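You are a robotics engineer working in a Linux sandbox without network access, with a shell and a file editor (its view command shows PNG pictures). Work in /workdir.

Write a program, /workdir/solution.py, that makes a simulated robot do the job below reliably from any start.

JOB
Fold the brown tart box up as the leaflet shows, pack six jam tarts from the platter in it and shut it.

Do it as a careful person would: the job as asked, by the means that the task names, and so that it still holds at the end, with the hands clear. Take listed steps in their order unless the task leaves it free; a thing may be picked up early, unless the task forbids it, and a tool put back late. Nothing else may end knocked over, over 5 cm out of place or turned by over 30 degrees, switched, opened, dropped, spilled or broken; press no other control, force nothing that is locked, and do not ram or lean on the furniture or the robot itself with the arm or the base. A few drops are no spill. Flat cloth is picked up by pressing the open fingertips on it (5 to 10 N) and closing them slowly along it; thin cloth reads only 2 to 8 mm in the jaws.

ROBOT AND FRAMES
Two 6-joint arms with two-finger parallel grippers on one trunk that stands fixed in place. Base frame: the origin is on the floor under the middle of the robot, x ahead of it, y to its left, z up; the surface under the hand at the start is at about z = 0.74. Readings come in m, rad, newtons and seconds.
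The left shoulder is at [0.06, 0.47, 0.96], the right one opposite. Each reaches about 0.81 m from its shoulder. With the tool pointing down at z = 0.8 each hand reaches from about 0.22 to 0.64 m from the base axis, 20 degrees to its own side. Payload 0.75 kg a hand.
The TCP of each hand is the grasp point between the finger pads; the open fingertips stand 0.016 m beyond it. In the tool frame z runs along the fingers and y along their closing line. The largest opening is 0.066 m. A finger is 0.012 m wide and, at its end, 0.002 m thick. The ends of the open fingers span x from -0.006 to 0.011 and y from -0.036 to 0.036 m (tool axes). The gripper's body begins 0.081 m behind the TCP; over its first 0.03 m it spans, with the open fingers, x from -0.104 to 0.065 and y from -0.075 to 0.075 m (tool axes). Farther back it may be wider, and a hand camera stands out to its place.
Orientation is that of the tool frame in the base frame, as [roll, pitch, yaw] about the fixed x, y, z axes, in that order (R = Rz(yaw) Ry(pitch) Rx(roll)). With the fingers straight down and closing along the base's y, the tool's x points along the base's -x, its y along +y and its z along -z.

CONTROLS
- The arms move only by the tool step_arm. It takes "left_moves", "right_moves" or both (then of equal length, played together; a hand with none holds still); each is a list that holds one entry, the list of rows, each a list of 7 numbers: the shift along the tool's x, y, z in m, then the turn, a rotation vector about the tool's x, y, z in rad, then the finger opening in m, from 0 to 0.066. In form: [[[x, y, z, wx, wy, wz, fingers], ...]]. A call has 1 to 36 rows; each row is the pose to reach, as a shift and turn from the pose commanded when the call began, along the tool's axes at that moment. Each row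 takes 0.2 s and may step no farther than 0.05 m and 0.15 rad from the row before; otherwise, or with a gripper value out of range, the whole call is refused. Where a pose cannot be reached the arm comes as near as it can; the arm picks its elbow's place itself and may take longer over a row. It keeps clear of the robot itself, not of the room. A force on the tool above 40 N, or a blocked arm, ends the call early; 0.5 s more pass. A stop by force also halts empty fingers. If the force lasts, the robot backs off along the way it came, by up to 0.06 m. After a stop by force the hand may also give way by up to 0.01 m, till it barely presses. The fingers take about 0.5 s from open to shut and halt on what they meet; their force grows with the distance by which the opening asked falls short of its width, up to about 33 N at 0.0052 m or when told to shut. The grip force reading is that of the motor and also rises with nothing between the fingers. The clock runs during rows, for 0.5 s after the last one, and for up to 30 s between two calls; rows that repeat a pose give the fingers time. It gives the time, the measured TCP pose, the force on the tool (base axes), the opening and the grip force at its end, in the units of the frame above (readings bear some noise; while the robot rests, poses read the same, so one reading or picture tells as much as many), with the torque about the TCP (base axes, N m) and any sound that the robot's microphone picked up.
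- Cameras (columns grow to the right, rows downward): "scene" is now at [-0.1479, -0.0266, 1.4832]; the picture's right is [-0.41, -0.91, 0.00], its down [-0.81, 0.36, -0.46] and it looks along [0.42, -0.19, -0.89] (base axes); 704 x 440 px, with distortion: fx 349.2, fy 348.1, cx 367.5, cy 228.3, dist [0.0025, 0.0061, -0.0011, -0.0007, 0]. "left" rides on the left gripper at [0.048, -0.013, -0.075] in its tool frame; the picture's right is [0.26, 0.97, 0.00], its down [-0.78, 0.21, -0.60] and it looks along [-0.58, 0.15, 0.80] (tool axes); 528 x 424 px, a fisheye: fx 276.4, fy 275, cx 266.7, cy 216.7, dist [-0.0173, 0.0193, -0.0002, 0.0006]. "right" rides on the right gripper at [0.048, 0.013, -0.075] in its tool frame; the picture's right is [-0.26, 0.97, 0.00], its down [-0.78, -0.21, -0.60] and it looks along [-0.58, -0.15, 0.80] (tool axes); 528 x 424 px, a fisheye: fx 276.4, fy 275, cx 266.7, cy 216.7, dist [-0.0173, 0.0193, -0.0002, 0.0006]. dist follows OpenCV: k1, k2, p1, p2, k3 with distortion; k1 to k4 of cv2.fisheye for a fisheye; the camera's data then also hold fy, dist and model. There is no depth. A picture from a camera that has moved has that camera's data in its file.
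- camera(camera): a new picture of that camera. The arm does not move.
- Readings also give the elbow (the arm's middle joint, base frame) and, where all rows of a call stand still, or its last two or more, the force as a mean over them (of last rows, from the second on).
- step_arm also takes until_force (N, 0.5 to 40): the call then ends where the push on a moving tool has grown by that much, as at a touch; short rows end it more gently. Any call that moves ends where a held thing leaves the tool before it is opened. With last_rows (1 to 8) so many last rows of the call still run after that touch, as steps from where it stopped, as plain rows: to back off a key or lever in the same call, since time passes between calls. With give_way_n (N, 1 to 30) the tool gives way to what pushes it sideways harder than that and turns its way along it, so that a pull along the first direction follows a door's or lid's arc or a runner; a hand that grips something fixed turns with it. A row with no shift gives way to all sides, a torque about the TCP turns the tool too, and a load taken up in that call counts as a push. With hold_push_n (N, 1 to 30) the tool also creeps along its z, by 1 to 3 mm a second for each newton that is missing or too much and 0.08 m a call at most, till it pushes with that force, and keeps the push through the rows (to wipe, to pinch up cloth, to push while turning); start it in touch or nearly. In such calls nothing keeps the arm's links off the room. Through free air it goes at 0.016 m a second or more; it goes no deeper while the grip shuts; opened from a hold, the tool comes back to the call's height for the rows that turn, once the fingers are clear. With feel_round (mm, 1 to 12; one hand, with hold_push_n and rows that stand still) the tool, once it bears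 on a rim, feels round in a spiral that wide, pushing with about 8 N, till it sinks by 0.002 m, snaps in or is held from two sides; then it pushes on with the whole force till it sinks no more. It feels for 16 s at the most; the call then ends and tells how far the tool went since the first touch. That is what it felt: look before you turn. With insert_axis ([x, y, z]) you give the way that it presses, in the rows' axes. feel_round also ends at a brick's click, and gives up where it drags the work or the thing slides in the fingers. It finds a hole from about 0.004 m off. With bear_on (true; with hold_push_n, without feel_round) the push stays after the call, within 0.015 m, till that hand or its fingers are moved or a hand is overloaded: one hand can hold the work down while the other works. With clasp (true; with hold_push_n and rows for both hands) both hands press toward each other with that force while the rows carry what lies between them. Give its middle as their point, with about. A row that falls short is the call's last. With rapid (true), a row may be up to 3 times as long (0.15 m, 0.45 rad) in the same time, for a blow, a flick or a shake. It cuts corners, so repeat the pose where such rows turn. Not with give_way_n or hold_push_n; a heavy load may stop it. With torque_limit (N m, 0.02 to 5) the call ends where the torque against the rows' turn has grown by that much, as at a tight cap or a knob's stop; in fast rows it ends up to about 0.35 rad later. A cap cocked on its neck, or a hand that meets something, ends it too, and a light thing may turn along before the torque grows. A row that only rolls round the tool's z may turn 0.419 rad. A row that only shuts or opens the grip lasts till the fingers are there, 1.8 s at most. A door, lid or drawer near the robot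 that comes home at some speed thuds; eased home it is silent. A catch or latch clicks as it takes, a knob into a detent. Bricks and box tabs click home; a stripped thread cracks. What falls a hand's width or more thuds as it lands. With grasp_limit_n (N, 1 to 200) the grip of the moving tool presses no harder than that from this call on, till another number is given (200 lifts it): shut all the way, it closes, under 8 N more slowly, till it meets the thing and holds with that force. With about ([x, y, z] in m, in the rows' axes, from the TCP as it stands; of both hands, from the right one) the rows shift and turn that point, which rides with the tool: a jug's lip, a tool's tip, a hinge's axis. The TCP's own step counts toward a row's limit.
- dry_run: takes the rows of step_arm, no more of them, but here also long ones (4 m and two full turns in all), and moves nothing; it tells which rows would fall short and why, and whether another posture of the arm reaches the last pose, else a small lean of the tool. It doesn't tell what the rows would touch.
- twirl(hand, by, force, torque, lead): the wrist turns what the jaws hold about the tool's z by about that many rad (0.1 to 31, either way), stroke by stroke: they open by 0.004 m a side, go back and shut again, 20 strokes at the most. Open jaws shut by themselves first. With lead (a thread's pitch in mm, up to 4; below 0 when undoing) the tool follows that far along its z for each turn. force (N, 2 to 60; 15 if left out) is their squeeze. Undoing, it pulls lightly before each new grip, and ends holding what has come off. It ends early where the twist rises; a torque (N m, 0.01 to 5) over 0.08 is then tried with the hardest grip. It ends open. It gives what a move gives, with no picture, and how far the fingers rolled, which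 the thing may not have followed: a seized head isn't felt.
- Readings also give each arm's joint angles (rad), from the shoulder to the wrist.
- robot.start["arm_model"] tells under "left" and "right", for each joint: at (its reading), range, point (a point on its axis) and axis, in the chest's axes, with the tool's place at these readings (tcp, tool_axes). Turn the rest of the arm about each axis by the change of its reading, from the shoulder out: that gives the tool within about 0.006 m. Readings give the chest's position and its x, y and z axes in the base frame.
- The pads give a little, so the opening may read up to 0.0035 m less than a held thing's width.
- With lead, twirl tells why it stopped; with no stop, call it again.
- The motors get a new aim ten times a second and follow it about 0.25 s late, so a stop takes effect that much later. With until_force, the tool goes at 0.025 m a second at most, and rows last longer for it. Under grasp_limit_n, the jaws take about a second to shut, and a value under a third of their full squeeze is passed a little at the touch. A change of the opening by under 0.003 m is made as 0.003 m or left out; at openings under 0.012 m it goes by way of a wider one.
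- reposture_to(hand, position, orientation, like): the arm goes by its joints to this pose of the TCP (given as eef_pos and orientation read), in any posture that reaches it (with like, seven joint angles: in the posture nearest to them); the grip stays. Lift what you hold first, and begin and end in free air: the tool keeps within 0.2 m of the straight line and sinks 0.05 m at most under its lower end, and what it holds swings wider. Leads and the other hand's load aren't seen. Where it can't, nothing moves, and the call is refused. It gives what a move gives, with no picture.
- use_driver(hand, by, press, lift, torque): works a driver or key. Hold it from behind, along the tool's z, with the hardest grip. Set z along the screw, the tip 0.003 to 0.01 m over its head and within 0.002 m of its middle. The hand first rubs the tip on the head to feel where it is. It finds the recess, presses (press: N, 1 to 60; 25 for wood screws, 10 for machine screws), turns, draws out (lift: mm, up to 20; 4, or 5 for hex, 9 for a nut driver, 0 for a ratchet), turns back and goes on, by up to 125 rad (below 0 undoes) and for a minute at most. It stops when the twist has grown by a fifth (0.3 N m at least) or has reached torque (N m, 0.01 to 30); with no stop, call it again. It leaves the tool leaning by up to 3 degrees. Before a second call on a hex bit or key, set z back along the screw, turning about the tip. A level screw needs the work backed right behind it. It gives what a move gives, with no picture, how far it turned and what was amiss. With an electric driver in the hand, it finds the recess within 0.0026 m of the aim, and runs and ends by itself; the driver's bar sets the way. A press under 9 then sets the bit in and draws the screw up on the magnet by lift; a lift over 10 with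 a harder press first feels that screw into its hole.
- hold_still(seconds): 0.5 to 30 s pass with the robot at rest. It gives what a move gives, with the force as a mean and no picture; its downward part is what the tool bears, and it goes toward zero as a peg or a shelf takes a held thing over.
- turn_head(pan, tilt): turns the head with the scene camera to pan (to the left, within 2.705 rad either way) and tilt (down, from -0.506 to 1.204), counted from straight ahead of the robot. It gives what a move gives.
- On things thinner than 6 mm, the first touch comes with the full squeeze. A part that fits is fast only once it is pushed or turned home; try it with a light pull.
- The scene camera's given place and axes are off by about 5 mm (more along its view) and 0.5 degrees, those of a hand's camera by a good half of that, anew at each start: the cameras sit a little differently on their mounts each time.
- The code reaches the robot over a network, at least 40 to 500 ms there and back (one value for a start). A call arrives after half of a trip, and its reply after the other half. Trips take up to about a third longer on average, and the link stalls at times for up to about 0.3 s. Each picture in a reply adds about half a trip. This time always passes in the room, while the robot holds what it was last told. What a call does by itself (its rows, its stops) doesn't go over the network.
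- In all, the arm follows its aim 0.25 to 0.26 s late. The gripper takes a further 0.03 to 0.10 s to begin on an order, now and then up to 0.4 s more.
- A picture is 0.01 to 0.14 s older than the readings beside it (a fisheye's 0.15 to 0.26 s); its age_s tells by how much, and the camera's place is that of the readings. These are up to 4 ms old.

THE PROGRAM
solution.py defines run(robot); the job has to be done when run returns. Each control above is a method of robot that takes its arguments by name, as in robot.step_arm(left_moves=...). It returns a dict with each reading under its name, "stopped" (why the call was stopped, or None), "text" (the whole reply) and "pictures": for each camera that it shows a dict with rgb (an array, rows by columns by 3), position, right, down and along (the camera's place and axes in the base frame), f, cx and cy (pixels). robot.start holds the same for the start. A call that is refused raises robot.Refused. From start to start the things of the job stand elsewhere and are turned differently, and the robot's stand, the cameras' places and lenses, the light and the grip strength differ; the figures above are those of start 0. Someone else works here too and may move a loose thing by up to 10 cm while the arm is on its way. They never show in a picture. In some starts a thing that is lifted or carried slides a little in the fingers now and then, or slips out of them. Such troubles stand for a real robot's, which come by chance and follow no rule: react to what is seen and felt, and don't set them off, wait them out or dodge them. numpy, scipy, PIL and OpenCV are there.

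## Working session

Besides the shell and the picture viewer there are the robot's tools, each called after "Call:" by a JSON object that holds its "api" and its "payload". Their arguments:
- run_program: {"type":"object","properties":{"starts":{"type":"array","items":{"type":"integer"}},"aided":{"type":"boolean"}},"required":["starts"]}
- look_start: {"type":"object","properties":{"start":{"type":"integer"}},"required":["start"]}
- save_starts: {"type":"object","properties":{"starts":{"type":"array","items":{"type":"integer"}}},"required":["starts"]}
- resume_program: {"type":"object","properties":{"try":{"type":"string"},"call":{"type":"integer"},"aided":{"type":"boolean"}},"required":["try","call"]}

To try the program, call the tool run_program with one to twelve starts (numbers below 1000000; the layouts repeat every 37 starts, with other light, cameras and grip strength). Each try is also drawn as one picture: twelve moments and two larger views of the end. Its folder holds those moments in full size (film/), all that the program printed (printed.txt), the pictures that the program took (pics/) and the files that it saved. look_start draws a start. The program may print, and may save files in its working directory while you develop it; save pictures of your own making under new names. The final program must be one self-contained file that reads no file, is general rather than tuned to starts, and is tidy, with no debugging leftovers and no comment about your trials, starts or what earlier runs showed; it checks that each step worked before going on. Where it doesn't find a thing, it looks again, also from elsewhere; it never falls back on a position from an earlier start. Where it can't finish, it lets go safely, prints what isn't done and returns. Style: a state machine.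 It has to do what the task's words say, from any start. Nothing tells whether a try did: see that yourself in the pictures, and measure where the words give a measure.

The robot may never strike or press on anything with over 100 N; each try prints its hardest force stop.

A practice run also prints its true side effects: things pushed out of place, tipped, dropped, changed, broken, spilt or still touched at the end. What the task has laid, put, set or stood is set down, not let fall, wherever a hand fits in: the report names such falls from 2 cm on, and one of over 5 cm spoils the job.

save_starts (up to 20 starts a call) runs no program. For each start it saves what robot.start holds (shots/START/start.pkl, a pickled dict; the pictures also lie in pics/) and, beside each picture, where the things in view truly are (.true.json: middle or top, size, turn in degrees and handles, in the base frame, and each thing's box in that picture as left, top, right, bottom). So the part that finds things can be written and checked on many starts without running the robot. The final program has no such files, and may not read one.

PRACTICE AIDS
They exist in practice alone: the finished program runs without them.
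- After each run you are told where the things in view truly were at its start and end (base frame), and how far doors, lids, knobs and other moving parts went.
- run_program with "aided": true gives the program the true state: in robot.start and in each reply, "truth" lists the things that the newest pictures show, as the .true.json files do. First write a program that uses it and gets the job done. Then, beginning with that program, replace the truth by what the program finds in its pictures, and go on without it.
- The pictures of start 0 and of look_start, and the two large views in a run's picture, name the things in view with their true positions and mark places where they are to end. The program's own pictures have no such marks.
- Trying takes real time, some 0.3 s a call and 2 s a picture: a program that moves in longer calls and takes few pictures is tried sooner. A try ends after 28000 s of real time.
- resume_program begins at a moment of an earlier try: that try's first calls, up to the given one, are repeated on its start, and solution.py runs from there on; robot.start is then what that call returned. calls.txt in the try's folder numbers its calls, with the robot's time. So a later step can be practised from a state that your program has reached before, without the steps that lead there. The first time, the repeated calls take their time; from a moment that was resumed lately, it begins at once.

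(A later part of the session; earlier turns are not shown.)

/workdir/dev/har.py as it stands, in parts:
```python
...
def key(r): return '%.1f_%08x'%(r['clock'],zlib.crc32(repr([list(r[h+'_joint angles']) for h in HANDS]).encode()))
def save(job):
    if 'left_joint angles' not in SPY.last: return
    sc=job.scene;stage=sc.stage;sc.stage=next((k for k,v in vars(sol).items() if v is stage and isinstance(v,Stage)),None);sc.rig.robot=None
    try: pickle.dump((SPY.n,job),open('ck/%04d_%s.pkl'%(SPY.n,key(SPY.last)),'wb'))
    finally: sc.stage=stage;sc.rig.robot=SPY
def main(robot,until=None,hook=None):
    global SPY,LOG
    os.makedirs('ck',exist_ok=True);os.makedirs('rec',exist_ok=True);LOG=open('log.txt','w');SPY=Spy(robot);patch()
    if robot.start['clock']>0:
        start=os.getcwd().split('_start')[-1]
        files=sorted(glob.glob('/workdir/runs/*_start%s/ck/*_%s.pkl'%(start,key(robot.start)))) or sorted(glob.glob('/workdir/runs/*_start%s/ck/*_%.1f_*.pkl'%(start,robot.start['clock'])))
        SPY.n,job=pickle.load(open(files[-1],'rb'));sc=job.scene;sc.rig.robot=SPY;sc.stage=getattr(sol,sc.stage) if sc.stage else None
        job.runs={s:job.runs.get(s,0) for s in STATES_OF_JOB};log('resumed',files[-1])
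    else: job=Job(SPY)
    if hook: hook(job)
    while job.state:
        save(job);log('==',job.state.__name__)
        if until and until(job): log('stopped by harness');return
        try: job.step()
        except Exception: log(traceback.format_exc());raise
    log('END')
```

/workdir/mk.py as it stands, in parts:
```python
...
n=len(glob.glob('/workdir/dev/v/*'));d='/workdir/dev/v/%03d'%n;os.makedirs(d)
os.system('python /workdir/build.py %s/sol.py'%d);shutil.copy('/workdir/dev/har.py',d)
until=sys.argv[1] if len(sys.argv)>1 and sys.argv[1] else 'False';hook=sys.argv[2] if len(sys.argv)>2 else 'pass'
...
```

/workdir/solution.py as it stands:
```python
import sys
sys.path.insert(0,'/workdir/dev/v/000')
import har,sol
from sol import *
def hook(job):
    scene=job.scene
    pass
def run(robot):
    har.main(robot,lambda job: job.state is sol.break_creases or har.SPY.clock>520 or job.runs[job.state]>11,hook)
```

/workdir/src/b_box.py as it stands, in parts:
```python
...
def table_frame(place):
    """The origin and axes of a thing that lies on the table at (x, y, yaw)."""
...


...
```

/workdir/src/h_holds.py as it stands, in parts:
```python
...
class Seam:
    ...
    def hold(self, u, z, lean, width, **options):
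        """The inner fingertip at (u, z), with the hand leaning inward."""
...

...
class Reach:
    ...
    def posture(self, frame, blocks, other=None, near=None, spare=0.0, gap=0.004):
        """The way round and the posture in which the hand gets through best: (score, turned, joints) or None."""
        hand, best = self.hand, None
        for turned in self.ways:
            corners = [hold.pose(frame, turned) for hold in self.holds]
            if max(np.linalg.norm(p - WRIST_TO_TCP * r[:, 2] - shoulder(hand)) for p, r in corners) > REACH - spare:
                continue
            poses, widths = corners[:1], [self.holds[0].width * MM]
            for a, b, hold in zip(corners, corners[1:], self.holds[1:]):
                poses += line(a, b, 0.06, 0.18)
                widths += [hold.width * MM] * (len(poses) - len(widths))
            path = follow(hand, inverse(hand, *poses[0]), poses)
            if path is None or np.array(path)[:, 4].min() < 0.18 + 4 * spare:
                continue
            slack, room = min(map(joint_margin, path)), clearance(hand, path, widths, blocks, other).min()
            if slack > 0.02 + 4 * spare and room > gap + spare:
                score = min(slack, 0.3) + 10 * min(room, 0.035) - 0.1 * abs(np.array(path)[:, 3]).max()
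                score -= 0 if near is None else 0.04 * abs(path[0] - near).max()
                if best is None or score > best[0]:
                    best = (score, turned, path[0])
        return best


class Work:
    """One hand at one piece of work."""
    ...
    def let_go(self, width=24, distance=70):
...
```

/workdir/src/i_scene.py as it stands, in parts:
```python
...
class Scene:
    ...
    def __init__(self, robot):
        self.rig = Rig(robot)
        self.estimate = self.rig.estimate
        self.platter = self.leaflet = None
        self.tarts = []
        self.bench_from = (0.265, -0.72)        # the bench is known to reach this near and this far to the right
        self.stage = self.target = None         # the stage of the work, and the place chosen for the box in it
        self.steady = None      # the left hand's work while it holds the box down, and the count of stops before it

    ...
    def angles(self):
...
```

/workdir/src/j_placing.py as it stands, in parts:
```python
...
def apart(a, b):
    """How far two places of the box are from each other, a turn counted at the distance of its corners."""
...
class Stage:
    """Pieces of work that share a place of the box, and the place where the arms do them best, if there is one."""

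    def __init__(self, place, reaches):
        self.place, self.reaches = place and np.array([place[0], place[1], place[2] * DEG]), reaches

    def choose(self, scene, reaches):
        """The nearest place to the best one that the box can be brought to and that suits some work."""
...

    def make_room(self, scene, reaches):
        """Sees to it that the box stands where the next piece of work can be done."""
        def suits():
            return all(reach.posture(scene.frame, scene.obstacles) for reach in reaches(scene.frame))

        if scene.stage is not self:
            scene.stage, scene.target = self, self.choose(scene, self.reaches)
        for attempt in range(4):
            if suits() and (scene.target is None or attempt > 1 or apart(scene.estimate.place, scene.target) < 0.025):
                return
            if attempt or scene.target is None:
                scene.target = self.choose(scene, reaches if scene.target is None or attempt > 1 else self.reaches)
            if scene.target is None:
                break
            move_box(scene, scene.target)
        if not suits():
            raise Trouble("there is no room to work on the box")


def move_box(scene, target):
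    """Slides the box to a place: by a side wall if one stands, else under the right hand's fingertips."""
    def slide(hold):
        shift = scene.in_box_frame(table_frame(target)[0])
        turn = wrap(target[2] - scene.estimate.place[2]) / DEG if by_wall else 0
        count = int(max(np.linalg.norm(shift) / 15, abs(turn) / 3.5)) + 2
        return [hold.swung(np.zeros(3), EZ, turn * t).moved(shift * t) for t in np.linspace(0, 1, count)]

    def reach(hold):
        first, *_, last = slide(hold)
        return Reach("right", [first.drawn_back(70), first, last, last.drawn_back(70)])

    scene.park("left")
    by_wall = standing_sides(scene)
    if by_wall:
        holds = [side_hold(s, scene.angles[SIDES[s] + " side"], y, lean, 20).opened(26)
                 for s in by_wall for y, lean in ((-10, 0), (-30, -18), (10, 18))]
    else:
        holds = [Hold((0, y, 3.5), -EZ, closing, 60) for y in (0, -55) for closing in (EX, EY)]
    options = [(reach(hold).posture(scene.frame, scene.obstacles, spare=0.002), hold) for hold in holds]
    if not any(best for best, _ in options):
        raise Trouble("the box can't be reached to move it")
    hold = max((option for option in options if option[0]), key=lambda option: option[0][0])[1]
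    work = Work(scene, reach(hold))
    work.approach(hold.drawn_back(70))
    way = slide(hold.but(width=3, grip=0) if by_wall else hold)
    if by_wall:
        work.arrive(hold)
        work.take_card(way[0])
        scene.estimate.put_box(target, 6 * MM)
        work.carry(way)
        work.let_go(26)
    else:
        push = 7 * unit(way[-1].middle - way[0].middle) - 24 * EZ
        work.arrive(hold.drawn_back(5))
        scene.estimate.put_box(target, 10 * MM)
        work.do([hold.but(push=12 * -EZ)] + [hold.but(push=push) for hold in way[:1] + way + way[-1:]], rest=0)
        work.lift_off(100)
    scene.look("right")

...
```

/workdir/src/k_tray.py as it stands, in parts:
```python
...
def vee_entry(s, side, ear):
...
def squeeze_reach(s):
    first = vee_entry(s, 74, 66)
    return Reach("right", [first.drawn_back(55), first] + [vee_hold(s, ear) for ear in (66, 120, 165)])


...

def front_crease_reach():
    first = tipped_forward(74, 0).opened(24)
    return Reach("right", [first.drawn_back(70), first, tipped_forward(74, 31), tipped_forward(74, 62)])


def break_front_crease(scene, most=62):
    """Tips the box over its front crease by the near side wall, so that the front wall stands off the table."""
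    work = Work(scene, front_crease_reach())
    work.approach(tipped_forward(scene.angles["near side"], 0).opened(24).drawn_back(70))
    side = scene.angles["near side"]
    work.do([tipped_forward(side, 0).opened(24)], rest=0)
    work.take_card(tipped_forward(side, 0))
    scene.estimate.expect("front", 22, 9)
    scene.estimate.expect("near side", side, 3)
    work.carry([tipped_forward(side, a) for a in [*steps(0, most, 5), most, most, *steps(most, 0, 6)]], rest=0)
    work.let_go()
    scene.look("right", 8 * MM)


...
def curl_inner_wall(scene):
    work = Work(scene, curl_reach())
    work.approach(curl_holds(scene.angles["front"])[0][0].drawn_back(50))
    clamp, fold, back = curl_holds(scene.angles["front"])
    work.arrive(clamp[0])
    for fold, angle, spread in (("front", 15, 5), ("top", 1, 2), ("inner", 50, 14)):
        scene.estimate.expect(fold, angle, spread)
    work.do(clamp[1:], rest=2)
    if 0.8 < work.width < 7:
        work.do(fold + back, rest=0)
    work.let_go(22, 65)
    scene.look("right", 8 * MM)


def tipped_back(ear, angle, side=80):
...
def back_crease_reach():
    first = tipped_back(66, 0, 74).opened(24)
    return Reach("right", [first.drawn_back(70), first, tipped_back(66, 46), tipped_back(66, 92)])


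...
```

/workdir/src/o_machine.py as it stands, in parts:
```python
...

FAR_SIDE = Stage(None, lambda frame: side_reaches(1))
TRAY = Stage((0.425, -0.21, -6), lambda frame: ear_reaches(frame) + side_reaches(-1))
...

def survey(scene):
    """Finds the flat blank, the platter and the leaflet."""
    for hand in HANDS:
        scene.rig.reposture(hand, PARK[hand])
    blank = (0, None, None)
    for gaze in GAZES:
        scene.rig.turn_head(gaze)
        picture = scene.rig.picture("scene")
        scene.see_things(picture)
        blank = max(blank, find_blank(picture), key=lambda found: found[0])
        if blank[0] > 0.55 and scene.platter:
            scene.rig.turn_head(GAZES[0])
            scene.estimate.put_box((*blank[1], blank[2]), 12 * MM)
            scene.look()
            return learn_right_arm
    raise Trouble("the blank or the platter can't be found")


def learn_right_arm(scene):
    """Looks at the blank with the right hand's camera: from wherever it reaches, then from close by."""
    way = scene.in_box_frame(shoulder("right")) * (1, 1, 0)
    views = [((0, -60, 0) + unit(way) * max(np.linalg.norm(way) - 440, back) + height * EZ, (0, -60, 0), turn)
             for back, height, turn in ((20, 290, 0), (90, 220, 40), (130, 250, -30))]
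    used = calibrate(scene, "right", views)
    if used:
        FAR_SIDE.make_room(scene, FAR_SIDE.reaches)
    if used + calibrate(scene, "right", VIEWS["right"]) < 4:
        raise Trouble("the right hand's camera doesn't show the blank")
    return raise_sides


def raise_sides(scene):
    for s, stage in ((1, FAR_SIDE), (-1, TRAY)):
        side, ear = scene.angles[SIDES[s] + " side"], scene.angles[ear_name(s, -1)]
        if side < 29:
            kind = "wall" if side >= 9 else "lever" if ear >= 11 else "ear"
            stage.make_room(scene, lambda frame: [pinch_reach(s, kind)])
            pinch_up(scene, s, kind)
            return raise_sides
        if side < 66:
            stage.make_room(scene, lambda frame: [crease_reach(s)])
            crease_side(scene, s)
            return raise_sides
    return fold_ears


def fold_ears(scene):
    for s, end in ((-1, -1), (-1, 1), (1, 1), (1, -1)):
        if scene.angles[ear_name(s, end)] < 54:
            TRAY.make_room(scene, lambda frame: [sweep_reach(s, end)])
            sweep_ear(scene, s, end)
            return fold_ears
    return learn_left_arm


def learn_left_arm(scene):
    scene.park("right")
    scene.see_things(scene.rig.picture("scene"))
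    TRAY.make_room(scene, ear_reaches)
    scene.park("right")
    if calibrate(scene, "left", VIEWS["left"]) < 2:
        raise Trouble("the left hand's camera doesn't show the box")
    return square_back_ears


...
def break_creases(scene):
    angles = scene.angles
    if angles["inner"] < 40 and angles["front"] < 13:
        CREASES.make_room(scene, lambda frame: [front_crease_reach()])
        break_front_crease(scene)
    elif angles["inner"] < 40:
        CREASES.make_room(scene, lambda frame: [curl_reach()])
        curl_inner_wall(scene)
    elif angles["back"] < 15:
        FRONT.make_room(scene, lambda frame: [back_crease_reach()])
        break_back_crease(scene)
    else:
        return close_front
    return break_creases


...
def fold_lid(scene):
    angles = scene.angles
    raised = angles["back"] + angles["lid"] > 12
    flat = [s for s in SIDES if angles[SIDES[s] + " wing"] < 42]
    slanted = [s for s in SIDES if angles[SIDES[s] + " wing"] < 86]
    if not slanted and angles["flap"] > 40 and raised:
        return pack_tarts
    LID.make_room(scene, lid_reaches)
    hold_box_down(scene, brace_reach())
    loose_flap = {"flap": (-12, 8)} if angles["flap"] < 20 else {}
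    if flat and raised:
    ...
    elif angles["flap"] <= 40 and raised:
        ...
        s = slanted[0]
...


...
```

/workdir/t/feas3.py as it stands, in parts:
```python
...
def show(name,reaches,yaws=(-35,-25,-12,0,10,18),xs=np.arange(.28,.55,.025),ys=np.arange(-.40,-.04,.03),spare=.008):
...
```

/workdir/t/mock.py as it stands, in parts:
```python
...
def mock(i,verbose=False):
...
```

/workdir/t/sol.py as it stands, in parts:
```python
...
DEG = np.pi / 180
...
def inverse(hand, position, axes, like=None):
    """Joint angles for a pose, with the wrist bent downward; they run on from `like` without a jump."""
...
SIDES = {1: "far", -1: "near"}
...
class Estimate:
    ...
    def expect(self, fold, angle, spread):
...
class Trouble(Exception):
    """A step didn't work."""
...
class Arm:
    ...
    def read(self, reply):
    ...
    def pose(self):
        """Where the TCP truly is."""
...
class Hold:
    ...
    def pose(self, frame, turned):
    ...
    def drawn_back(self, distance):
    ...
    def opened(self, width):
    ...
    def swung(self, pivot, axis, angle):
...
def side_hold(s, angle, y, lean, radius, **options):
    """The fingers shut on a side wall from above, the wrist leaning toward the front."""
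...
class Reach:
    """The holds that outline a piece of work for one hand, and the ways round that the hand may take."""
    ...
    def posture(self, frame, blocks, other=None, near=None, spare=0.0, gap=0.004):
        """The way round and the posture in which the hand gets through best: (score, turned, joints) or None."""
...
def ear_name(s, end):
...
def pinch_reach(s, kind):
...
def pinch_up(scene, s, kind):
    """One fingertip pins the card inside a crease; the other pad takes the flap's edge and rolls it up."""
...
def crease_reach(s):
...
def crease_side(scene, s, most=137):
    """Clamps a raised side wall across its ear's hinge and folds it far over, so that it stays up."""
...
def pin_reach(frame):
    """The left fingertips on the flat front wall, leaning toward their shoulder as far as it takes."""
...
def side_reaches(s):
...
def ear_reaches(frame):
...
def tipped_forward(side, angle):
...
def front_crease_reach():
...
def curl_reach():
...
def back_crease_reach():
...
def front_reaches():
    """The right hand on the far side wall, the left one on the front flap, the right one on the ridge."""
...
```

```bash
cd /workdir; python - <<'EOF'
p='src/k_tray.py';s=open(p).read()
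s=s.replace('''    for fold, angle, spread in (("front", 15, 5), ("top", 1, 2), ("inner", 50, 14)):
        scene.estimate.expect(fold, angle, spread)''','''    for name, angle, spread in (("front", 15, 5), ("top", 1, 2), ("inner", 50, 14)):
        scene.estimate.expect(name, angle, spread)''')
open(p,'w').write(s)
EOF
cd t; cat > mall.sh <<'EOF'
cd /workdir/t
(python mock.py "range(0,37,2)" > /tmp/m0.txt 2>&1 &) ; sleep 3; timeout 570 python mock.py "range(1,37,2)" > /tmp/m1.txt 2>&1; while pgrep -f mock.py >/dev/null; do sleep 1; done
cat /tmp/m0.txt /tmp/m1.txt | sed 's/break_(420,-280,-3) break_(420,-190,-3)/BB/;s/fold_l(405,-155,0)/F/;s/clock.*tartmoves//;s/raise_(425,-210,-6)/T/' | cut -c1-230
EOF
bash mall.sh
```

```text
0 FAIL learn_right_arm there is no room to work on the box ['learn_right_arm', 'make_room'] 
2 ok  10 learn_(364,-203,2) T break_(420,-280,-3) break_(420,-190,-13) fold_l(405,-140,0)
4 ok  11 learn_(413,-97,-25) T break_(420,-280,-3) break_(405,-190,-13) F pack_t(385,-140,-3)
6 FAIL learn_right_arm there is no room to work on the box ['learn_right_arm', 'make_room'] 
8 ok  11 learn_(419,-157,-4) T BB F pack_t(385,-140,-3)
10 ok  11 raise_(425,-225,-6) BB F pack_t(385,-140,-3)
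12 FAIL raise_sides the box can't be reached to move it ['raise_sides', 'make_room', 'drag', 'move_box'] raise_(395,-225,4)
14 FAIL learn_right_arm there is no room to work on the box ['learn_right_arm', 'make_room'] 
16 ok  11 learn_(334,-165,10) T break_(420,-280,-3) break_(405,-190,-13) F pack_t(385,-140,-3)
18 ok  11 T break_(420,-280,-3) break_(405,-190,-13) F pack_t(385,-140,-3)
20 FAIL raise_sides the box can't be reached to move it ['raise_sides', 'make_room', 'drag', 'move_box'] raise_(425,-195,-6)
   big joint step right [-0.  -0.  -0.1  0.8  0.  -0.8] ['mock', 'raise_sides', 'pinch_up', 'do']
   big joint step right [-0.   0.  -0.1  0.9  0.  -0.9] ['mock', 'raise_sides', 'crease_side', 'do']
22 ok  10 T BB fold_l(420,-155,-5) pack_t(385,-140,-3)
24 ok  11 learn_(478,-243,-8) T BB F pack_t(385,-140,-3)
26 ok  10 T break_(420,-280,-3) break_(405,-190,-13) F pack_t(385,-140,-3)
28 FAIL learn_right_arm there is no room to work on the box ['learn_right_arm', 'make_room'] 
   big joint step right [-0.  -0.  -0.1  0.9 -0.  -0.9] ['mock', 'raise_sides', 'crease_side', 'do']
30 FAIL break_creases the right hand can't reach its work ['break_creases', 'break_front_crease', 'do', 'path'] learn_(428,-264,-3)
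32 ok  9 raise_(410,-225,-6) break_(420,-280,-3) break_(405,-190,-13) F pack_t(385,-140,-3)
   big joint step right [-0.  -0.  -0.1  0.7 -0.  -0.8] ['mock', 'raise_sides', 'crease_side', 'do']
34 ok  9 learn_(297,-198,6) raise_(410,-225,-6) break_(420,-280,-3) break_(405,-190,-13) F pack_t(385,-140,-3)
36 ok  8 raise_(425,-225,-6) break_(420,-280,-3) break_(405,-205,-13) F pack_t(385,-140,-3)
1 ok  11 T break_(420,-280,-3) break_(405,-190,-8) F pack_t(385,-140,-3)
3 ok  11 raise_(425,-240,-6) BB F pack_t(385,-140,-3)
   big joint step right [-0.  -0.  -0.1  0.8  0.  -0.8] ['mock', 'raise_sides', 'pinch_up', 'do']
   big joint step right [ 0.  -0.   0.1 -0.7 -0.   0.7] ['mock', 'raise_sides', 'crease_side', 'do']
   big joint step right [-0.  -0.  -0.1  0.8 -0.1 -0.8] ['mock', 'raise_sides', 'crease_side', 'do']
   big joint step right [-0.   0.  -0.1  0.8  0.1 -0.8] ['mock', 'raise_sides', 'crease_side', 'do']
5 FAIL raise_sides the box can't be reached to move it ['raise_sides', 'make_room', 'drag', 'move_box'] learn_(426,-185,10) T
7 ok  11 T break_(420,-280,-3) break_(405,-190,-13) F pack_t(385,-140,-3)
9 FAIL learn_right_arm there is no room to work on the box ['learn_right_arm', 'make_room'] 
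11 FAIL break_creases the right hand can't reach its work ['break_creases', 'break_front_crease', 'do', 'path'] raise_(410,-225,-6) break_(420,-280,-3)
13 FAIL learn_right_arm there is no room to work on the box ['learn_right_arm', 'make_room'] 
   big joint step right [-0.  -0.  -0.1  0.7 -0.  -0.7] ['mock', 'raise_sides', 'crease_side', 'do']
15 FAIL break_creases the box can't be reached to move it ['break_creases', 'make_room', 'drag', 'move_box'] break_(420,-280,-3)
17 FAIL raise_sides the box can't be reached to move it ['raise_sides', 'make_room', 'drag', 'move_box'] learn_(408,-147,-1) T
   big joint step right [-0.  -0.  -0.1  0.7  0.  -0.8] ['mock', 'raise_sides', 'crease_side', 'do']
19 FAIL break_creases the right hand can't reach its work ['break_creases', 'break_front_crease', 'do', 'path'] learn_(352,-247,-4) raise_(425,-225,-6) break_(420,-280,-3)
21 ok  9 raise_(410,-210,-6) break_(420,-280,-3) break_(405,-190,-13) F pack_t(385,-140,-3)
23 FAIL learn_right_arm there is no room to work on the box ['learn_right_arm', 'make_room'] 
25 ok  9 T break_(420,-280,-3) break_(420,-190,-13) F pack_t(385,-140,-3)
27 ok  10 T break_(420,-280,-3) break_(405,-190,-13) F pack_t(385,-140,-3)
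29 ok  11 T break_(420,-280,-3) break_(405,-190,-13) F pack_t(385,-140,-3)
31 ok  11 T break_(420,-280,-3) break_(405,-190,-13) F pack_t(385,-140,-3)
33 FAIL raise_sides there is no room to work on the box ['raise_sides', 'make_room'] 
35 ok  11 learn_(487,-256,-17) raise_(425,-225,-6) BB F pack_t(385,-140,-3)
```

```bash
cd /workdir; python - <<'EOF'
p='src/j_placing.py';s=open(p).read()
s=s.replace('''    def __init__(self, place, reaches):
        self.place, self.reaches = place and np.array([place[0], place[1], place[2] * DEG]), reaches
''','''    def __init__(self, reaches, place=None, leeway=1.0):
        self.reaches, self.leeway = reaches, leeway
        self.place = place and np.array([place[0], place[1], place[2] * DEG])
''')
a=s.index('    def make_room');b=s.index('def move_box')
s=s[:a]+'''    def make_room(self, scene, reaches=None):
        """Sees to it that the box stands where the next piece of work, and if it can be the whole stage, can be done."""
        def suits(work, spare=0.0):
            return all(reach.posture(scene.frame, scene.obstacles, spare=spare) for reach in work(scene.frame))

        reaches = reaches or self.reaches
        if scene.stage is not self:
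            scene.stage, target = self, self.choose(scene, self.reaches)
            if target is not None and (apart(scene.estimate.place, target) > self.leeway
                                       or not suits(self.reaches, 0.004)):
                move_box(scene, target)
        for _ in range(3):
            if suits(reaches):
                return
            target = self.choose(scene, self.reaches)
            target = self.choose(scene, reaches) if target is None else target
            if target is None:
                break
            move_box(scene, target)
        if not suits(reaches):
            raise Trouble("there is no room to work on the box")


'''+s[b:]
s=s.replace('''        holds = [side_hold(s, scene.angles[SIDES[s] + " side"], y, lean, 20).opened(26)
                 for s in by_wall for y, lean in ((-10, 0), (-30, -18), (10, 18))]''','''        holds = [side_hold(s, scene.angles[SIDES[s] + " side"], y, lean, 20).opened(26)
                 for s in by_wall for y, lean in ((-10, 0), (-30, -18), (10, 18), (-45, -35))]''')
open(p,'w').write(s)
p='src/i_scene.py';s=open(p).read()
s=s.replace("self.stage = self.target = None         # the stage of the work, and the place chosen for the box in it","self.stage = None       # the stage of the work that the box has been placed for")
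open(p,'w').write(s)
p='src/o_machine.py';s=open(p).read()
a=s.index('FAR_SIDE =');b=s.index('def survey')
s=s[:a]+'''ONE_SIDE = {s: Stage(lambda frame, s=s: side_reaches(s)) for s in SIDES}
OTHER_SIDE = {s: Stage(lambda frame, s=s: ear_reaches(frame) + side_reaches(s), (0.425, -0.21, -6), 0.06) for s in SIDES}
EARS = Stage(ear_reaches, (0.425, -0.21, -6), 0.08)
CREASES = Stage(lambda frame: [front_crease_reach(), curl_reach()], (0.42, -0.28, -3), 0.03)
FRONT = Stage(lambda frame: front_reaches() + [back_crease_reach()], (0.41, -0.19, -10), 0.012)
LID = Stage(lid_reaches, (0.405, -0.155, 0), 0.025)
PACK = Stage(pack_reaches, (0.385, -0.14, -3), 0.035)


'''+s[b:]
s=s.replace('''        FAR_SIDE.make_room(scene, FAR_SIDE.reaches)
''','''        ONE_SIDE[first_side(scene)].make_room(scene)
''')
s=s.replace('''def learn_right_arm(''','''def first_side(scene):
    """The side wall that has been begun, or else the one for which the blank has to be moved least."""
    def way(s):
        place = ONE_SIDE[s].choose(scene, ONE_SIDE[s].reaches)
        return 1.0 if place is None else apart(place, scene.estimate.place)

    begun = [s for s in SIDES if scene.stage is ONE_SIDE[s] or scene.angles[SIDES[s] + " side"] > 9]
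    return begun[0] if begun else min((-1, 1), key=way)


def learn_right_arm(''')
a=s.index('def raise_sides');b=s.index('def fold_ears')
s=s[:a]+'''def raise_sides(scene):
    low = [s for s in SIDES if scene.angles[SIDES[s] + " side"] < 66]
    if not low:
        return fold_ears
    s = low[0] if len(low) == 1 else first_side(scene)
    stage = (OTHER_SIDE if len(low) == 1 else ONE_SIDE)[s]
    side, ear = scene.angles[SIDES[s] + " side"], scene.angles[ear_name(s, -1)]
    if side < 29:
        kind = "wall" if side >= 9 else "lever" if ear >= 11 else "ear"
        stage.make_room(scene, lambda frame: [pinch_reach(s, kind)])
        pinch_up(scene, s, kind)
    else:
        stage.make_room(scene, lambda frame: [crease_reach(s)])
        crease_side(scene, s)
    return raise_sides


'''+s[b:]
s=s.replace("TRAY.make_room(scene, ear_reaches)","EARS.make_room(scene, lambda frame: [pin_reach(frame)])").replace("TRAY.make_room","EARS.make_room").replace("LID.make_room(scene, lid_reaches)","LID.make_room(scene)")
open(p,'w').write(s)
s=open('dev/har.py').read()
s=s.replace("sc.stage=next((k for k,v in vars(sol).items() if v is stage and isinstance(v,Stage)),None)","sc.stage=next((k for k,v in stages().items() if v is stage),None)")
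s=s.replace("sc.stage=getattr(sol,sc.stage) if sc.stage else None","sc.stage=stages().get(sc.stage)")
s=s.replace("def save(job):","""def stages():
    S={k:v for k,v in vars(sol).items() if isinstance(v,Stage)}
    for k,d in vars(sol).items():
        if isinstance(d,dict) and k!='__builtins__': S.update({'%s%s'%(k,j):v for j,v in d.items() if isinstance(v,Stage)})
    return S
def save(job):""")
open('dev/har.py','w').write(s)
EOF
cd t; bash mall.sh | grep -v "big joint"; python - <<'EOF'
from why import *
for pl in [(0.42,-0.28,-3),(0.42,-0.25,-3),(0.42,-0.28,10)]:
    print(pl);f=table_frame((pl[0],pl[1],pl[2]*DEG))
    for turned in (1,-1):
        print(np.array([inverse('right',*tipped_forward(72,a).pose(f,turned)) for a in (0,20,40,62)]).round(2).tolist())
EOF
```

```text
0 FAIL learn_right_arm there is no room to work on the box ['learn_right_arm', 'make_room'] 
2 ok  10 learn_(409,-248,2) T break_(420,-280,-3) break_(410,-190,-10) fold_l(405,-140,0)
4 ok  11 learn_(428,-52,-25) T break_(420,-280,-3) break_(410,-190,-10) F
6 FAIL break_creases the right hand can't reach its work ['break_creases', 'break_front_crease', 'do', 'path'] learn_(389,-242,10) T break_(420,-280,-3)
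8 ok  11 T break_(420,-280,-3) break_(425,-190,-5) F
10 ok  11 raise_(425,-225,-6) break_(420,-280,-3) break_(410,-190,-5) F
12 FAIL learn_right_arm there is no room to work on the box ['learn_right_arm', 'make_room'] 
14 FAIL raise_sides the box can't be reached to move it ['raise_sides', 'make_room', 'drag', 'move_box'] learn_(393,-326,8) raise_(410,-240,-16)
16 ok  11 raise_(395,-210,4) break_(420,-280,-3) break_(410,-190,-10) F
18 ok  11 T break_(420,-280,-3) break_(410,-190,-10) F
20 FAIL raise_sides the box can't be reached to move it ['raise_sides', 'make_room', 'drag', 'move_box'] raise_(425,-195,-6)
22 ok  10 learn_(427,-203,5) break_(420,-280,-3) break_(425,-190,-5) fold_l(420,-155,-5) pack_t(385,-140,-3)
24 ok  11 T break_(420,-280,-3) break_(425,-190,-5) F
26 ok  10 T break_(420,-280,-3) break_(410,-190,-10) F
28 ok  9 raise_(425,-225,-6) break_(420,-280,-3) break_(425,-190,-5) F
30 FAIL break_creases the right hand can't reach its work ['break_creases', 'break_front_crease', 'do', 'path'] raise_(425,-255,-6) break_(420,-280,-3)
32 FAIL break_creases the right hand can't reach its work ['break_creases', 'break_front_crease', 'do', 'path'] raise_(410,-225,-6) break_(420,-280,-3)
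34 ok  9 learn_(297,-198,6) raise_(410,-225,-6) break_(420,-280,-3) break_(410,-190,-10) F
36 ok  8 raise_(425,-225,-6) break_(420,-280,-3) break_(410,-205,-15) F
1 ok  11 T break_(420,-280,-3) break_(410,-190,-10) F
3 ok  11 break_(420,-280,-3) break_(425,-190,-5) F
5 ok  7 T break_(420,-280,-3) break_(425,-190,-5) F
7 ok  11 T break_(420,-280,-3) break_(410,-190,-10) F
9 ok  11 T break_(420,-280,-3) break_(425,-190,-5) F
11 FAIL break_creases the right hand can't reach its work ['break_creases', 'break_front_crease', 'do', 'path'] raise_(410,-225,-6) break_(420,-280,-3)
13 FAIL break_creases the right hand can't reach its work ['break_creases', 'break_front_crease', 'do', 'path'] raise_(425,-255,-6) break_(420,-280,-3)
15 FAIL break_creases the box can't be reached to move it ['break_creases', 'make_room', 'drag', 'move_box'] break_(420,-280,-3)
17 ok  11 raise_(410,-195,-1) break_(420,-280,-3) break_(425,-190,-5) F
19 FAIL break_creases the right hand can't reach its work ['break_creases', 'break_front_crease', 'do', 'path'] learn_(352,-247,-4) raise_(425,-225,-6) break_(420,-280,-3)
21 ok  9 raise_(410,-210,-6) break_(420,-280,-3) break_(410,-190,-10) F
23 ok  11 T break_(420,-280,-3) break_(425,-190,-5) F
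25 ok  9 T break_(420,-280,-3) break_(410,-190,-10) F
27 ok  10 T break_(420,-280,-3) break_(410,-190,-10) F
29 ok  11 T break_(420,-280,-3) break_(410,-190,-10) F
31 ok  11 T break_(420,-280,-3) break_(410,-190,-10) F
33 FAIL raise_sides there is no room to work on the box ['raise_sides', 'make_room'] 
35 ok  11 raise_(425,-225,-6) break_(420,-280,-3) break_(425,-190,-5) F
(0.42, -0.28, -3)
[[0.9, 0.36, 2.24, -0.64, 0.33, 3.1], [1.02, 0.48, 1.97, -0.54, 0.82, 2.98], [1.1, 0.69, 1.66, -0.54, 1.27, 2.89], [1.16, 0.97, 1.29, -0.61, 1.72, 2.76]]
[[0.92, 0.37, 2.22, -0.62, 0.34, -0.05], [1.03, 0.5, 1.94, -0.53, 0.83, -0.17], [1.11, 0.71, 1.63, -0.54, 1.27, -0.25], [1.16, 1.0, 1.25, -0.61, 1.72, -0.38]]
(0.42, -0.25, -3)
[[0.96, 0.41, 2.15, -0.58, 0.38, 3.09], [1.06, 0.54, 1.86, -0.51, 0.88, 2.97], [1.13, 0.75, 1.52, -0.52, 1.34, 2.87], [1.18, 1.05, 1.1, -0.6, 1.81, 2.72]]
[[0.97, 0.42, 2.12, -0.56, 0.4, -0.06], [1.07, 0.56, 1.83, -0.5, 0.9, -0.17], [1.14, 0.78, 1.49, -0.52, 1.35, -0.27], [1.18, 1.09, 1.06, -0.6, 1.82, -0.43]]
(0.42, -0.28, 10)
[[0.84, 0.3, 2.38, -0.62, 0.19, 2.82], [1.03, 0.39, 2.17, -0.66, 0.67, 2.9], [1.15, 0.57, 1.92, -0.67, 1.09, 2.87], [1.24, 0.82, 1.62, -0.71, 1.51, 2.8]]
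[[0.87, 0.3, 2.36, -0.6, 0.21, -0.32], [1.05, 0.4, 2.14, -0.65, 0.68, -0.24], [1.17, 0.59, 1.89, -0.66, 1.09, -0.27], [1.24, 0.85, 1.6, -0.71, 1.51, -0.34]]
```

```bash
cd /workdir/t; grep -n "def pitch\|def hold_side" -A12 ../dev/ops*.py | head -70; python - <<'EOF'
from feas3 import *
def R(side,way,y=76,lean=-6):
    def tf(a): return side_hold(-1, side, y, lean, 17).swung((0, FRONT_Y, 1.5), -EX, a)
    first = tf(0).opened(24)
    return [Reach("right", [first.drawn_back(70), first, tf(31), tf(62)],ways=(way,))]
kw=dict(yaws=(-25,-15,-5,5,15),xs=np.arange(.36,.50,.02),ys=np.arange(-.36,-.14,.02),spare=.006)
for side,way in ((71,1),(71,-1)):
    r=R(side,way);show(f'{side} {way}',lambda f:r,**kw)
r=[curl_reach()];show('curl',lambda f:r,**kw)
r=[back_crease_reach()];show('back',lambda f:r,**kw)
EOF
```

```text
../dev/ops.py:71:def pitch(sc,s,end,most,push=16,lean=-15):
../dev/ops.py-72-    y=end*76;piv=(0,FRONT_Y if end>0 else BACK_Y,1.5)
../dev/ops.py-73-    shut=side_hold(sc,s,y,end*lean,3,grip=0);op=side_hold(sc,s,y,end*lean,24)
../dev/ops.py-74-    def at(a): return shut.swung(piv,-end*a*DEG*EX).pushing(push*min(1,a/15))
../dev/ops.py-75-    w=Work(sc,'right',[op.drawn_back(70),op,at(most/2),at(most)])
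../dev/ops.py-76-    w.approach(op.drawn_back(70));w.do([op]+[shut]*4,rest=1);note(w,'grip',True)
../dev/ops.py-77-    w.do([at(a) for a in steps(0,most/2,5)],rest=1);note(w,'half','scene')
../dev/ops.py-78-    w.do([at(a) for a in steps(most/2,most,5)],rest=1);note(w,'most','scene')
../dev/ops.py-79-    w.do([at(a) for a in steps(most,0,6)]+[op]*3+[op.drawn_back(70)],rest=2)
../dev/ops.py-80-    guess(sc,'front' if end>0 else 'back',25,10);sc.estimate.loosen_box(.008,.03);sc.check_box('right')
../dev/ops.py-81-
../dev/ops.py-82-def roll_hold(u,z,out,width,grip=None,x=-40,side=15,push=0):
../dev/ops.py-83-    """The left hand's inner pad end at u beyond the front crease."""
--
../dev/ops.py:265:def hold_side(sc,y=-35,lean=18,s=-1):
../dev/ops.py-266-    op=wall_hold(s*(SIDE_X+6),y,14,lean,32);up=wall_hold(s*SIDE_X,y,14,lean,3,grip=0)
../dev/ops.py-267-    r=Work(sc,'right',[op.drawn_back(70),op,up])
../dev/ops.py-268-    r.approach(op.drawn_back(70),look=False);r.do([op,wall_hold(s*(SIDE_X+3),y,14,lean,14),up,up,up,up,up.pushing(27),up.pushing(27)],rest=1);note(r,'held',True)
../dev/ops.py-269-    guess(sc,'near side' if s<0 else 'far side',90,2)
../dev/ops.py-270-    return r,up,op
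../dev/ops.py-271-def let_side_go(r,up,op):
../dev/ops.py-272-    r.do([up]+[op]*3+[op.drawn_back(70)],rest=1)
../dev/ops.py-273-def raise_hold(f,out,width,r=43.5,force=3,gap=0,x=-53):
../dev/ops.py-274-    return straddle(r*d2(f)+(1.5+gap)*d2(f-90),out,width,1,force*d2(f+90),x=x)
../dev/ops.py-275-def roll6(sc):
../dev/ops.py-276-    e=sc.estimate;rig=sc.rig
../dev/ops.py-277-    f,t2,t3=[e.angle(k)/DEG for k in ('front','top','inner')]
--
../dev/ops2.py:40:def pitch2(sc,s,end,most,push=16,lean=-15,y=76,r=17):
../dev/ops2.py-41-    y=end*y;piv=(0,FRONT_Y if end>0 else BACK_Y,1.5)
../dev/ops2.py-42-    shut=side_hold(sc,s,y,end*lean,3,r,grip=0);op=side_hold(sc,s,y,end*lean,24,r)
../dev/ops2.py-43-    def at(a): return shut.swung(piv,-end*a*DEG*EX).pushing(push*min(1,a/15))
../dev/ops2.py-44-    w=Work(sc,'right',[op.drawn_back(70),op,at(most/2),at(most)])
../dev/ops2.py-45-    w.approach(op.drawn_back(70));w.do([op]+[shut]*4,rest=1);note(w,'grip',True)
../dev/ops2.py-46-    w.do([at(a) for a in steps(0,most/3,5)],rest=1);note(w,'third',True)
../dev/ops2.py-47-    w.do([at(a) for a in steps(most/3,most*2/3,5)],rest=1);note(w,'2/3',True)
../dev/ops2.py-48-    w.do([at(a) for a in steps(most*2/3,most,5)],rest=1);note(w,'most',True)
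../dev/ops2.py-49-    w.do([at(a) for a in steps(most,0,6)],rest=1);note(w,'down',True)
../dev/ops2.py-50-    w.do([op]*3+[op.drawn_back(70)],rest=2)
../dev/ops2.py-51-    guess(sc,'front' if end>0 else 'back',25 if end>0 else 42,10);sc.estimate.loosen_box(.008,.03);sc.check_box('right')
../dev/ops2.py:52:def pitch3(sc,s,most,y=0,lean=8,r=17):
../dev/ops2.py-53-    shut=side_hold(sc,s,y,lean,3,r,grip=0);op=side_hold(sc,s,y,lean,24,r)
../dev/ops2.py-54-    def at(a): return shut.swung((0,BACK_Y,1.5),a*DEG*EX).moved(np.interp(a,(0,15,65,80),(0,3,3,0))*EZ).pushing(np.interp(a,(68,82),(0,22)))
../dev/ops2.py-55-    w=Work(sc,'right',[op.drawn_back(70),op,at(most/2),at(most)])
../dev/ops2.py-56-    w.approach(op.drawn_back(70));w.do([op]+[shut]*4,rest=1);note(w,'grip',True)
../dev/ops2.py-57-    w.do([at(a) for a in steps(0,most/3,5)],rest=1);note(w,'third','scene')
../dev/ops2.py-58-    w.do([at(a) for a in steps(most/3,most*2/3,5)],rest=1);note(w,'2/3','scene')
../dev/ops2.py-59-    w.do([at(a) for a in steps(most*2/3,most,5)],rest=1);note(w,'most','scene')
../dev/ops2.py-60-    w.do([at(a) for a in steps(most,0,6)],rest=1);note(w,'down','scene')
../dev/ops2.py-61-    w.do([op]*3+[op.drawn_back(70)],rest=2)
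../dev/ops2.py-62-    guess(sc,'back',42,10);guess(sc,'lid',0,6);sc.estimate.loosen_box(.008,.03);sc.check_box('right')
../dev/ops2.py-63-def ear_hold(sc,s,end,lean,width,side=None,r=30,height=18,**o):
../dev/ops2.py-64-    n='far' if s>0 else 'near';ear=n+(' front ear' if end>0 else ' back ear');e=sc.estimate
--
../dev/ops2.py:67:def pitch4(sc,s,most,lean):
../dev/ops2.py-68-    op=ear_hold(sc,s,1,lean,24);shut0=ear_hold(sc,s,1,lean,3,grip=0);shut=ear_hold(sc,s,1,lean,3,side=80,grip=0)
../dev/ops2.py-69-    def at(a): return shut.swung((0,BACK_Y,1.5),a*DEG*EX).moved(np.interp(a,(0,15,65,80),(0,2,2,0))*EZ).pushing(np.interp(a,(68,82),(0,16)))
../dev/ops2.py-70-    w=Work(sc,'right',[op.drawn_back(70),op,at(most/2),at(most)])
../dev/ops2.py-71-    w.approach(op.drawn_back(70));w.do([op]+[shut0]*4,rest=1);note(w,'grip',True)
../dev/ops2.py-72-    w.do([at(a) for a in steps(0,most/3,5)],rest=1);note(w,'third','scene')
../dev/ops2.py-73-    w.do([at(a) for a in steps(most/3,most*2/3,5)],rest=1);note(w,'2/3','scene')
../dev/ops2.py-74-    w.do([at(a) for a in steps(most*2/3,most,5)],rest=1);note(w,'most','scene')
../dev/ops2.py-75-    w.do([at(a) for a in steps(most,0,6)],rest=1);note(w,'down','scene')
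../dev/ops2.py-76-    w.do([op]*3+[op.drawn_back(70)],rest=2)
../dev/ops2.py-77-    guess(sc,'back',42,10);guess(sc,'lid',0,6);sc.estimate.loosen_box(.008,.03);sc.check_box('right')
../dev/ops2.py-78-def press_hold(z,push=0,x=-40,u=14,out=28,side=15):
../dev/ops2.py-79-    along=-unit(np.array([-np.tan(side*DEG),np.tan(out*DEG),1]))
--
../dev/ops2.py:306:def hold_side(sc,y=-35,lean=18,s=-1):
../dev/ops2.py-307-    op=wall_hold(s*(SIDE_X+6),y,14,lean,32);up=wall_hold(s*SIDE_X,y,14,lean,3,grip=0)
71 1 cols y -0.16 .. -0.36 yaws (-25, -15, -5, 5, 15)
  0.500 00000000000  000000000..  000000.....  000......00  .......0000  
  0.480 00000000000  00000000000  00000......  000.....000  ......00000  
  0.460 00000000000  00000000000  00000......  00......000  .....000000  
  0.440 00000000000  00000000000  00000000000  00.....0000  00000000000  
  0.420 00000000000  00000000000  00000000000  00000000000  00000000000  
  0.400 00000000000  00000000000  00000000000  00000000000  00000000000  
  0.380 00000000000  00000000000  00000000000  00000000000  00000000000  
  0.360 00000000000  00000000000  00000000000  00000000000  00000000000  
71 -1 cols y -0.16 .. -0.36 yaws (-25, -15, -5, 5, 15)
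  0.500 00000000000  000000000..  000000.....  000......00  0......0000  
  0.480 00000000000  00000000...  000000.....  000......00  ......00000  
  0.460 0000000000.  00000000...  00000......  000.....000  .....000000  
  0.440 000000000..  0000000....  00000......  00......000  00000000000  
  0.420 000000000..  000000.....  0000.......  00000000000  00000000000  
  0.400 00000000...  000000.....  00000000000  00000000000  00000000000  
  0.380 0000000....  00000000000  00000000000  00000000000  00000000000  
  0.360 00000000000  00000000000  00000000000  00000000000  00000000000  
curl cols y -0.16 .. -0.36 yaws (-25, -15, -5, 5, 15)
  0.500 00000000000  00000000000  000000000..  0000000....  0000.......  
  0.480 00000000000  00000000000  00000000...  000000.....  0000.......  
  0.460 00000000000  000000000..  0000000....  00000......  000........  
  0.440 0000000000.  00000000...  000000.....  0000.......  00.........  
  0.420 000000000..  0000000....  000000.....  0000.......  00.........  
  0.400 00000000...  000000.....  00000......  000........  0..........  
  0.380 0000000....  00000......  0000.......  000........  0..........  
  0.360 000000.....  00000......  000........  00.........  0..........  
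back cols y -0.16 .. -0.36 yaws (-25, -15, -5, 5, 15)
  0.500 000........  00.........  ...........  ...........  ..........0  
  0.480 00.........  0..........  ...........  ...........  ..........0  
  0.460 00.........  ...........  ...........  ...........  ..........0  
  0.440 0..........  ...........  ...........  ...........  ...........  
  0.420 ...........  ...........  ...........  ...........  ...........  
  0.400 ...........  ...........  ...........  ...........  ...........  
  0.380 ...........  ...........  ...........  ...........  ...........  
  0.360 ...........  ...........  ...........  ...........  00000000000  
```

```bash
cd /workdir; python - <<'EOF'
p='src/j_placing.py';s=open(p).read()
s=s.replace('''        holds = [side_hold(s, scene.angles[SIDES[s] + " side"], y, lean, 20).opened(26)
                 for s in by_wall for y, lean in ((-10, 0), (-30, -18), (10, 18), (-45, -35))]''','''        holds = [side_hold(s, scene.angles[SIDES[s] + " side"] + bent, y, lean, 20).opened(26 + bent)
                 for bent in (0, 10, 20) for s in by_wall for y, lean in ((-10, 0), (-30, -18), (10, 18), (-45, -35))]''')
a=s.index('    options = [(reach(hold)');b=s.index('    work = Work(scene, reach(hold))')
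s=s[:a]+'''    hold = next((hold for spare in (0.01, 0.002) for hold in holds
                 if reach(hold).posture(scene.frame, scene.obstacles, spare=spare)), None)
    if hold is None:
        raise Trouble("the box can't be reached to move it")
'''+s[b:]
s=s.replace("work.let_go(26)","work.let_go(hold.width)")
open(p,'w').write(s)
p='src/k_tray.py';s=open(p).read()
s=s.replace('''def front_crease_reach():
    first = tipped_forward(74, 0).opened(24)
    return Reach("right", [first.drawn_back(70), first, tipped_forward(74, 31), tipped_forward(74, 62)])''','''def front_crease_reach(side=71):
    first = tipped_forward(side, 0).opened(24)
    return Reach("right", [first.drawn_back(70), first, tipped_forward(side, 31), tipped_forward(side, 62)])''')
s=s.replace('work = Work(scene, front_crease_reach())','work = Work(scene, front_crease_reach(scene.angles["near side"]))')
s=s.replace("tipped_back(66, 0, 74)","tipped_back(63, 0, 71)").replace("tipped_back(66, 46), tipped_back(66, 92)","tipped_back(63, 46), tipped_back(63, 92)").replace("vee_entry(s, 74, 66)","vee_entry(s, 71, 63)")
open(p,'w').write(s)
p='src/o_machine.py';s=open(p).read()
s=s.replace("(0.42, -0.28, -3), 0.03","(0.44, -0.295, -4), 0.025").replace("lambda frame: [front_crease_reach()])",'lambda frame: [front_crease_reach(angles["near side"])])')
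open(p,'w').write(s)
p='src/h_holds.py';s=open(p).read()
s=s.replace("slack > 0.02 + 4 * spare","slack > 0.04 + 4 * spare")
open(p,'w').write(s)
EOF
cd t; bash mall.sh | grep FAIL; cd ..; python mk.py "job.state is sol.fold_lid or job.runs[job.state]>13"
```

```text
0 FAIL learn_right_arm there is no room to work on the box ['learn_right_arm', 'make_room'] 
12 FAIL learn_right_arm there is no room to work on the box ['learn_right_arm', 'make_room'] 
30 FAIL close_front there is no room to work on the box ['close_front', 'make_room'] raise_(425,-255,-6) break_(455,-295,1)
13 FAIL close_front there is no room to work on the box ['close_front', 'make_room'] raise_(425,-255,-6) break_(440,-295,1)
33 FAIL raise_sides there is no room to work on the box ['raise_sides', 'make_room'] 
/workdir/dev/v/001
```

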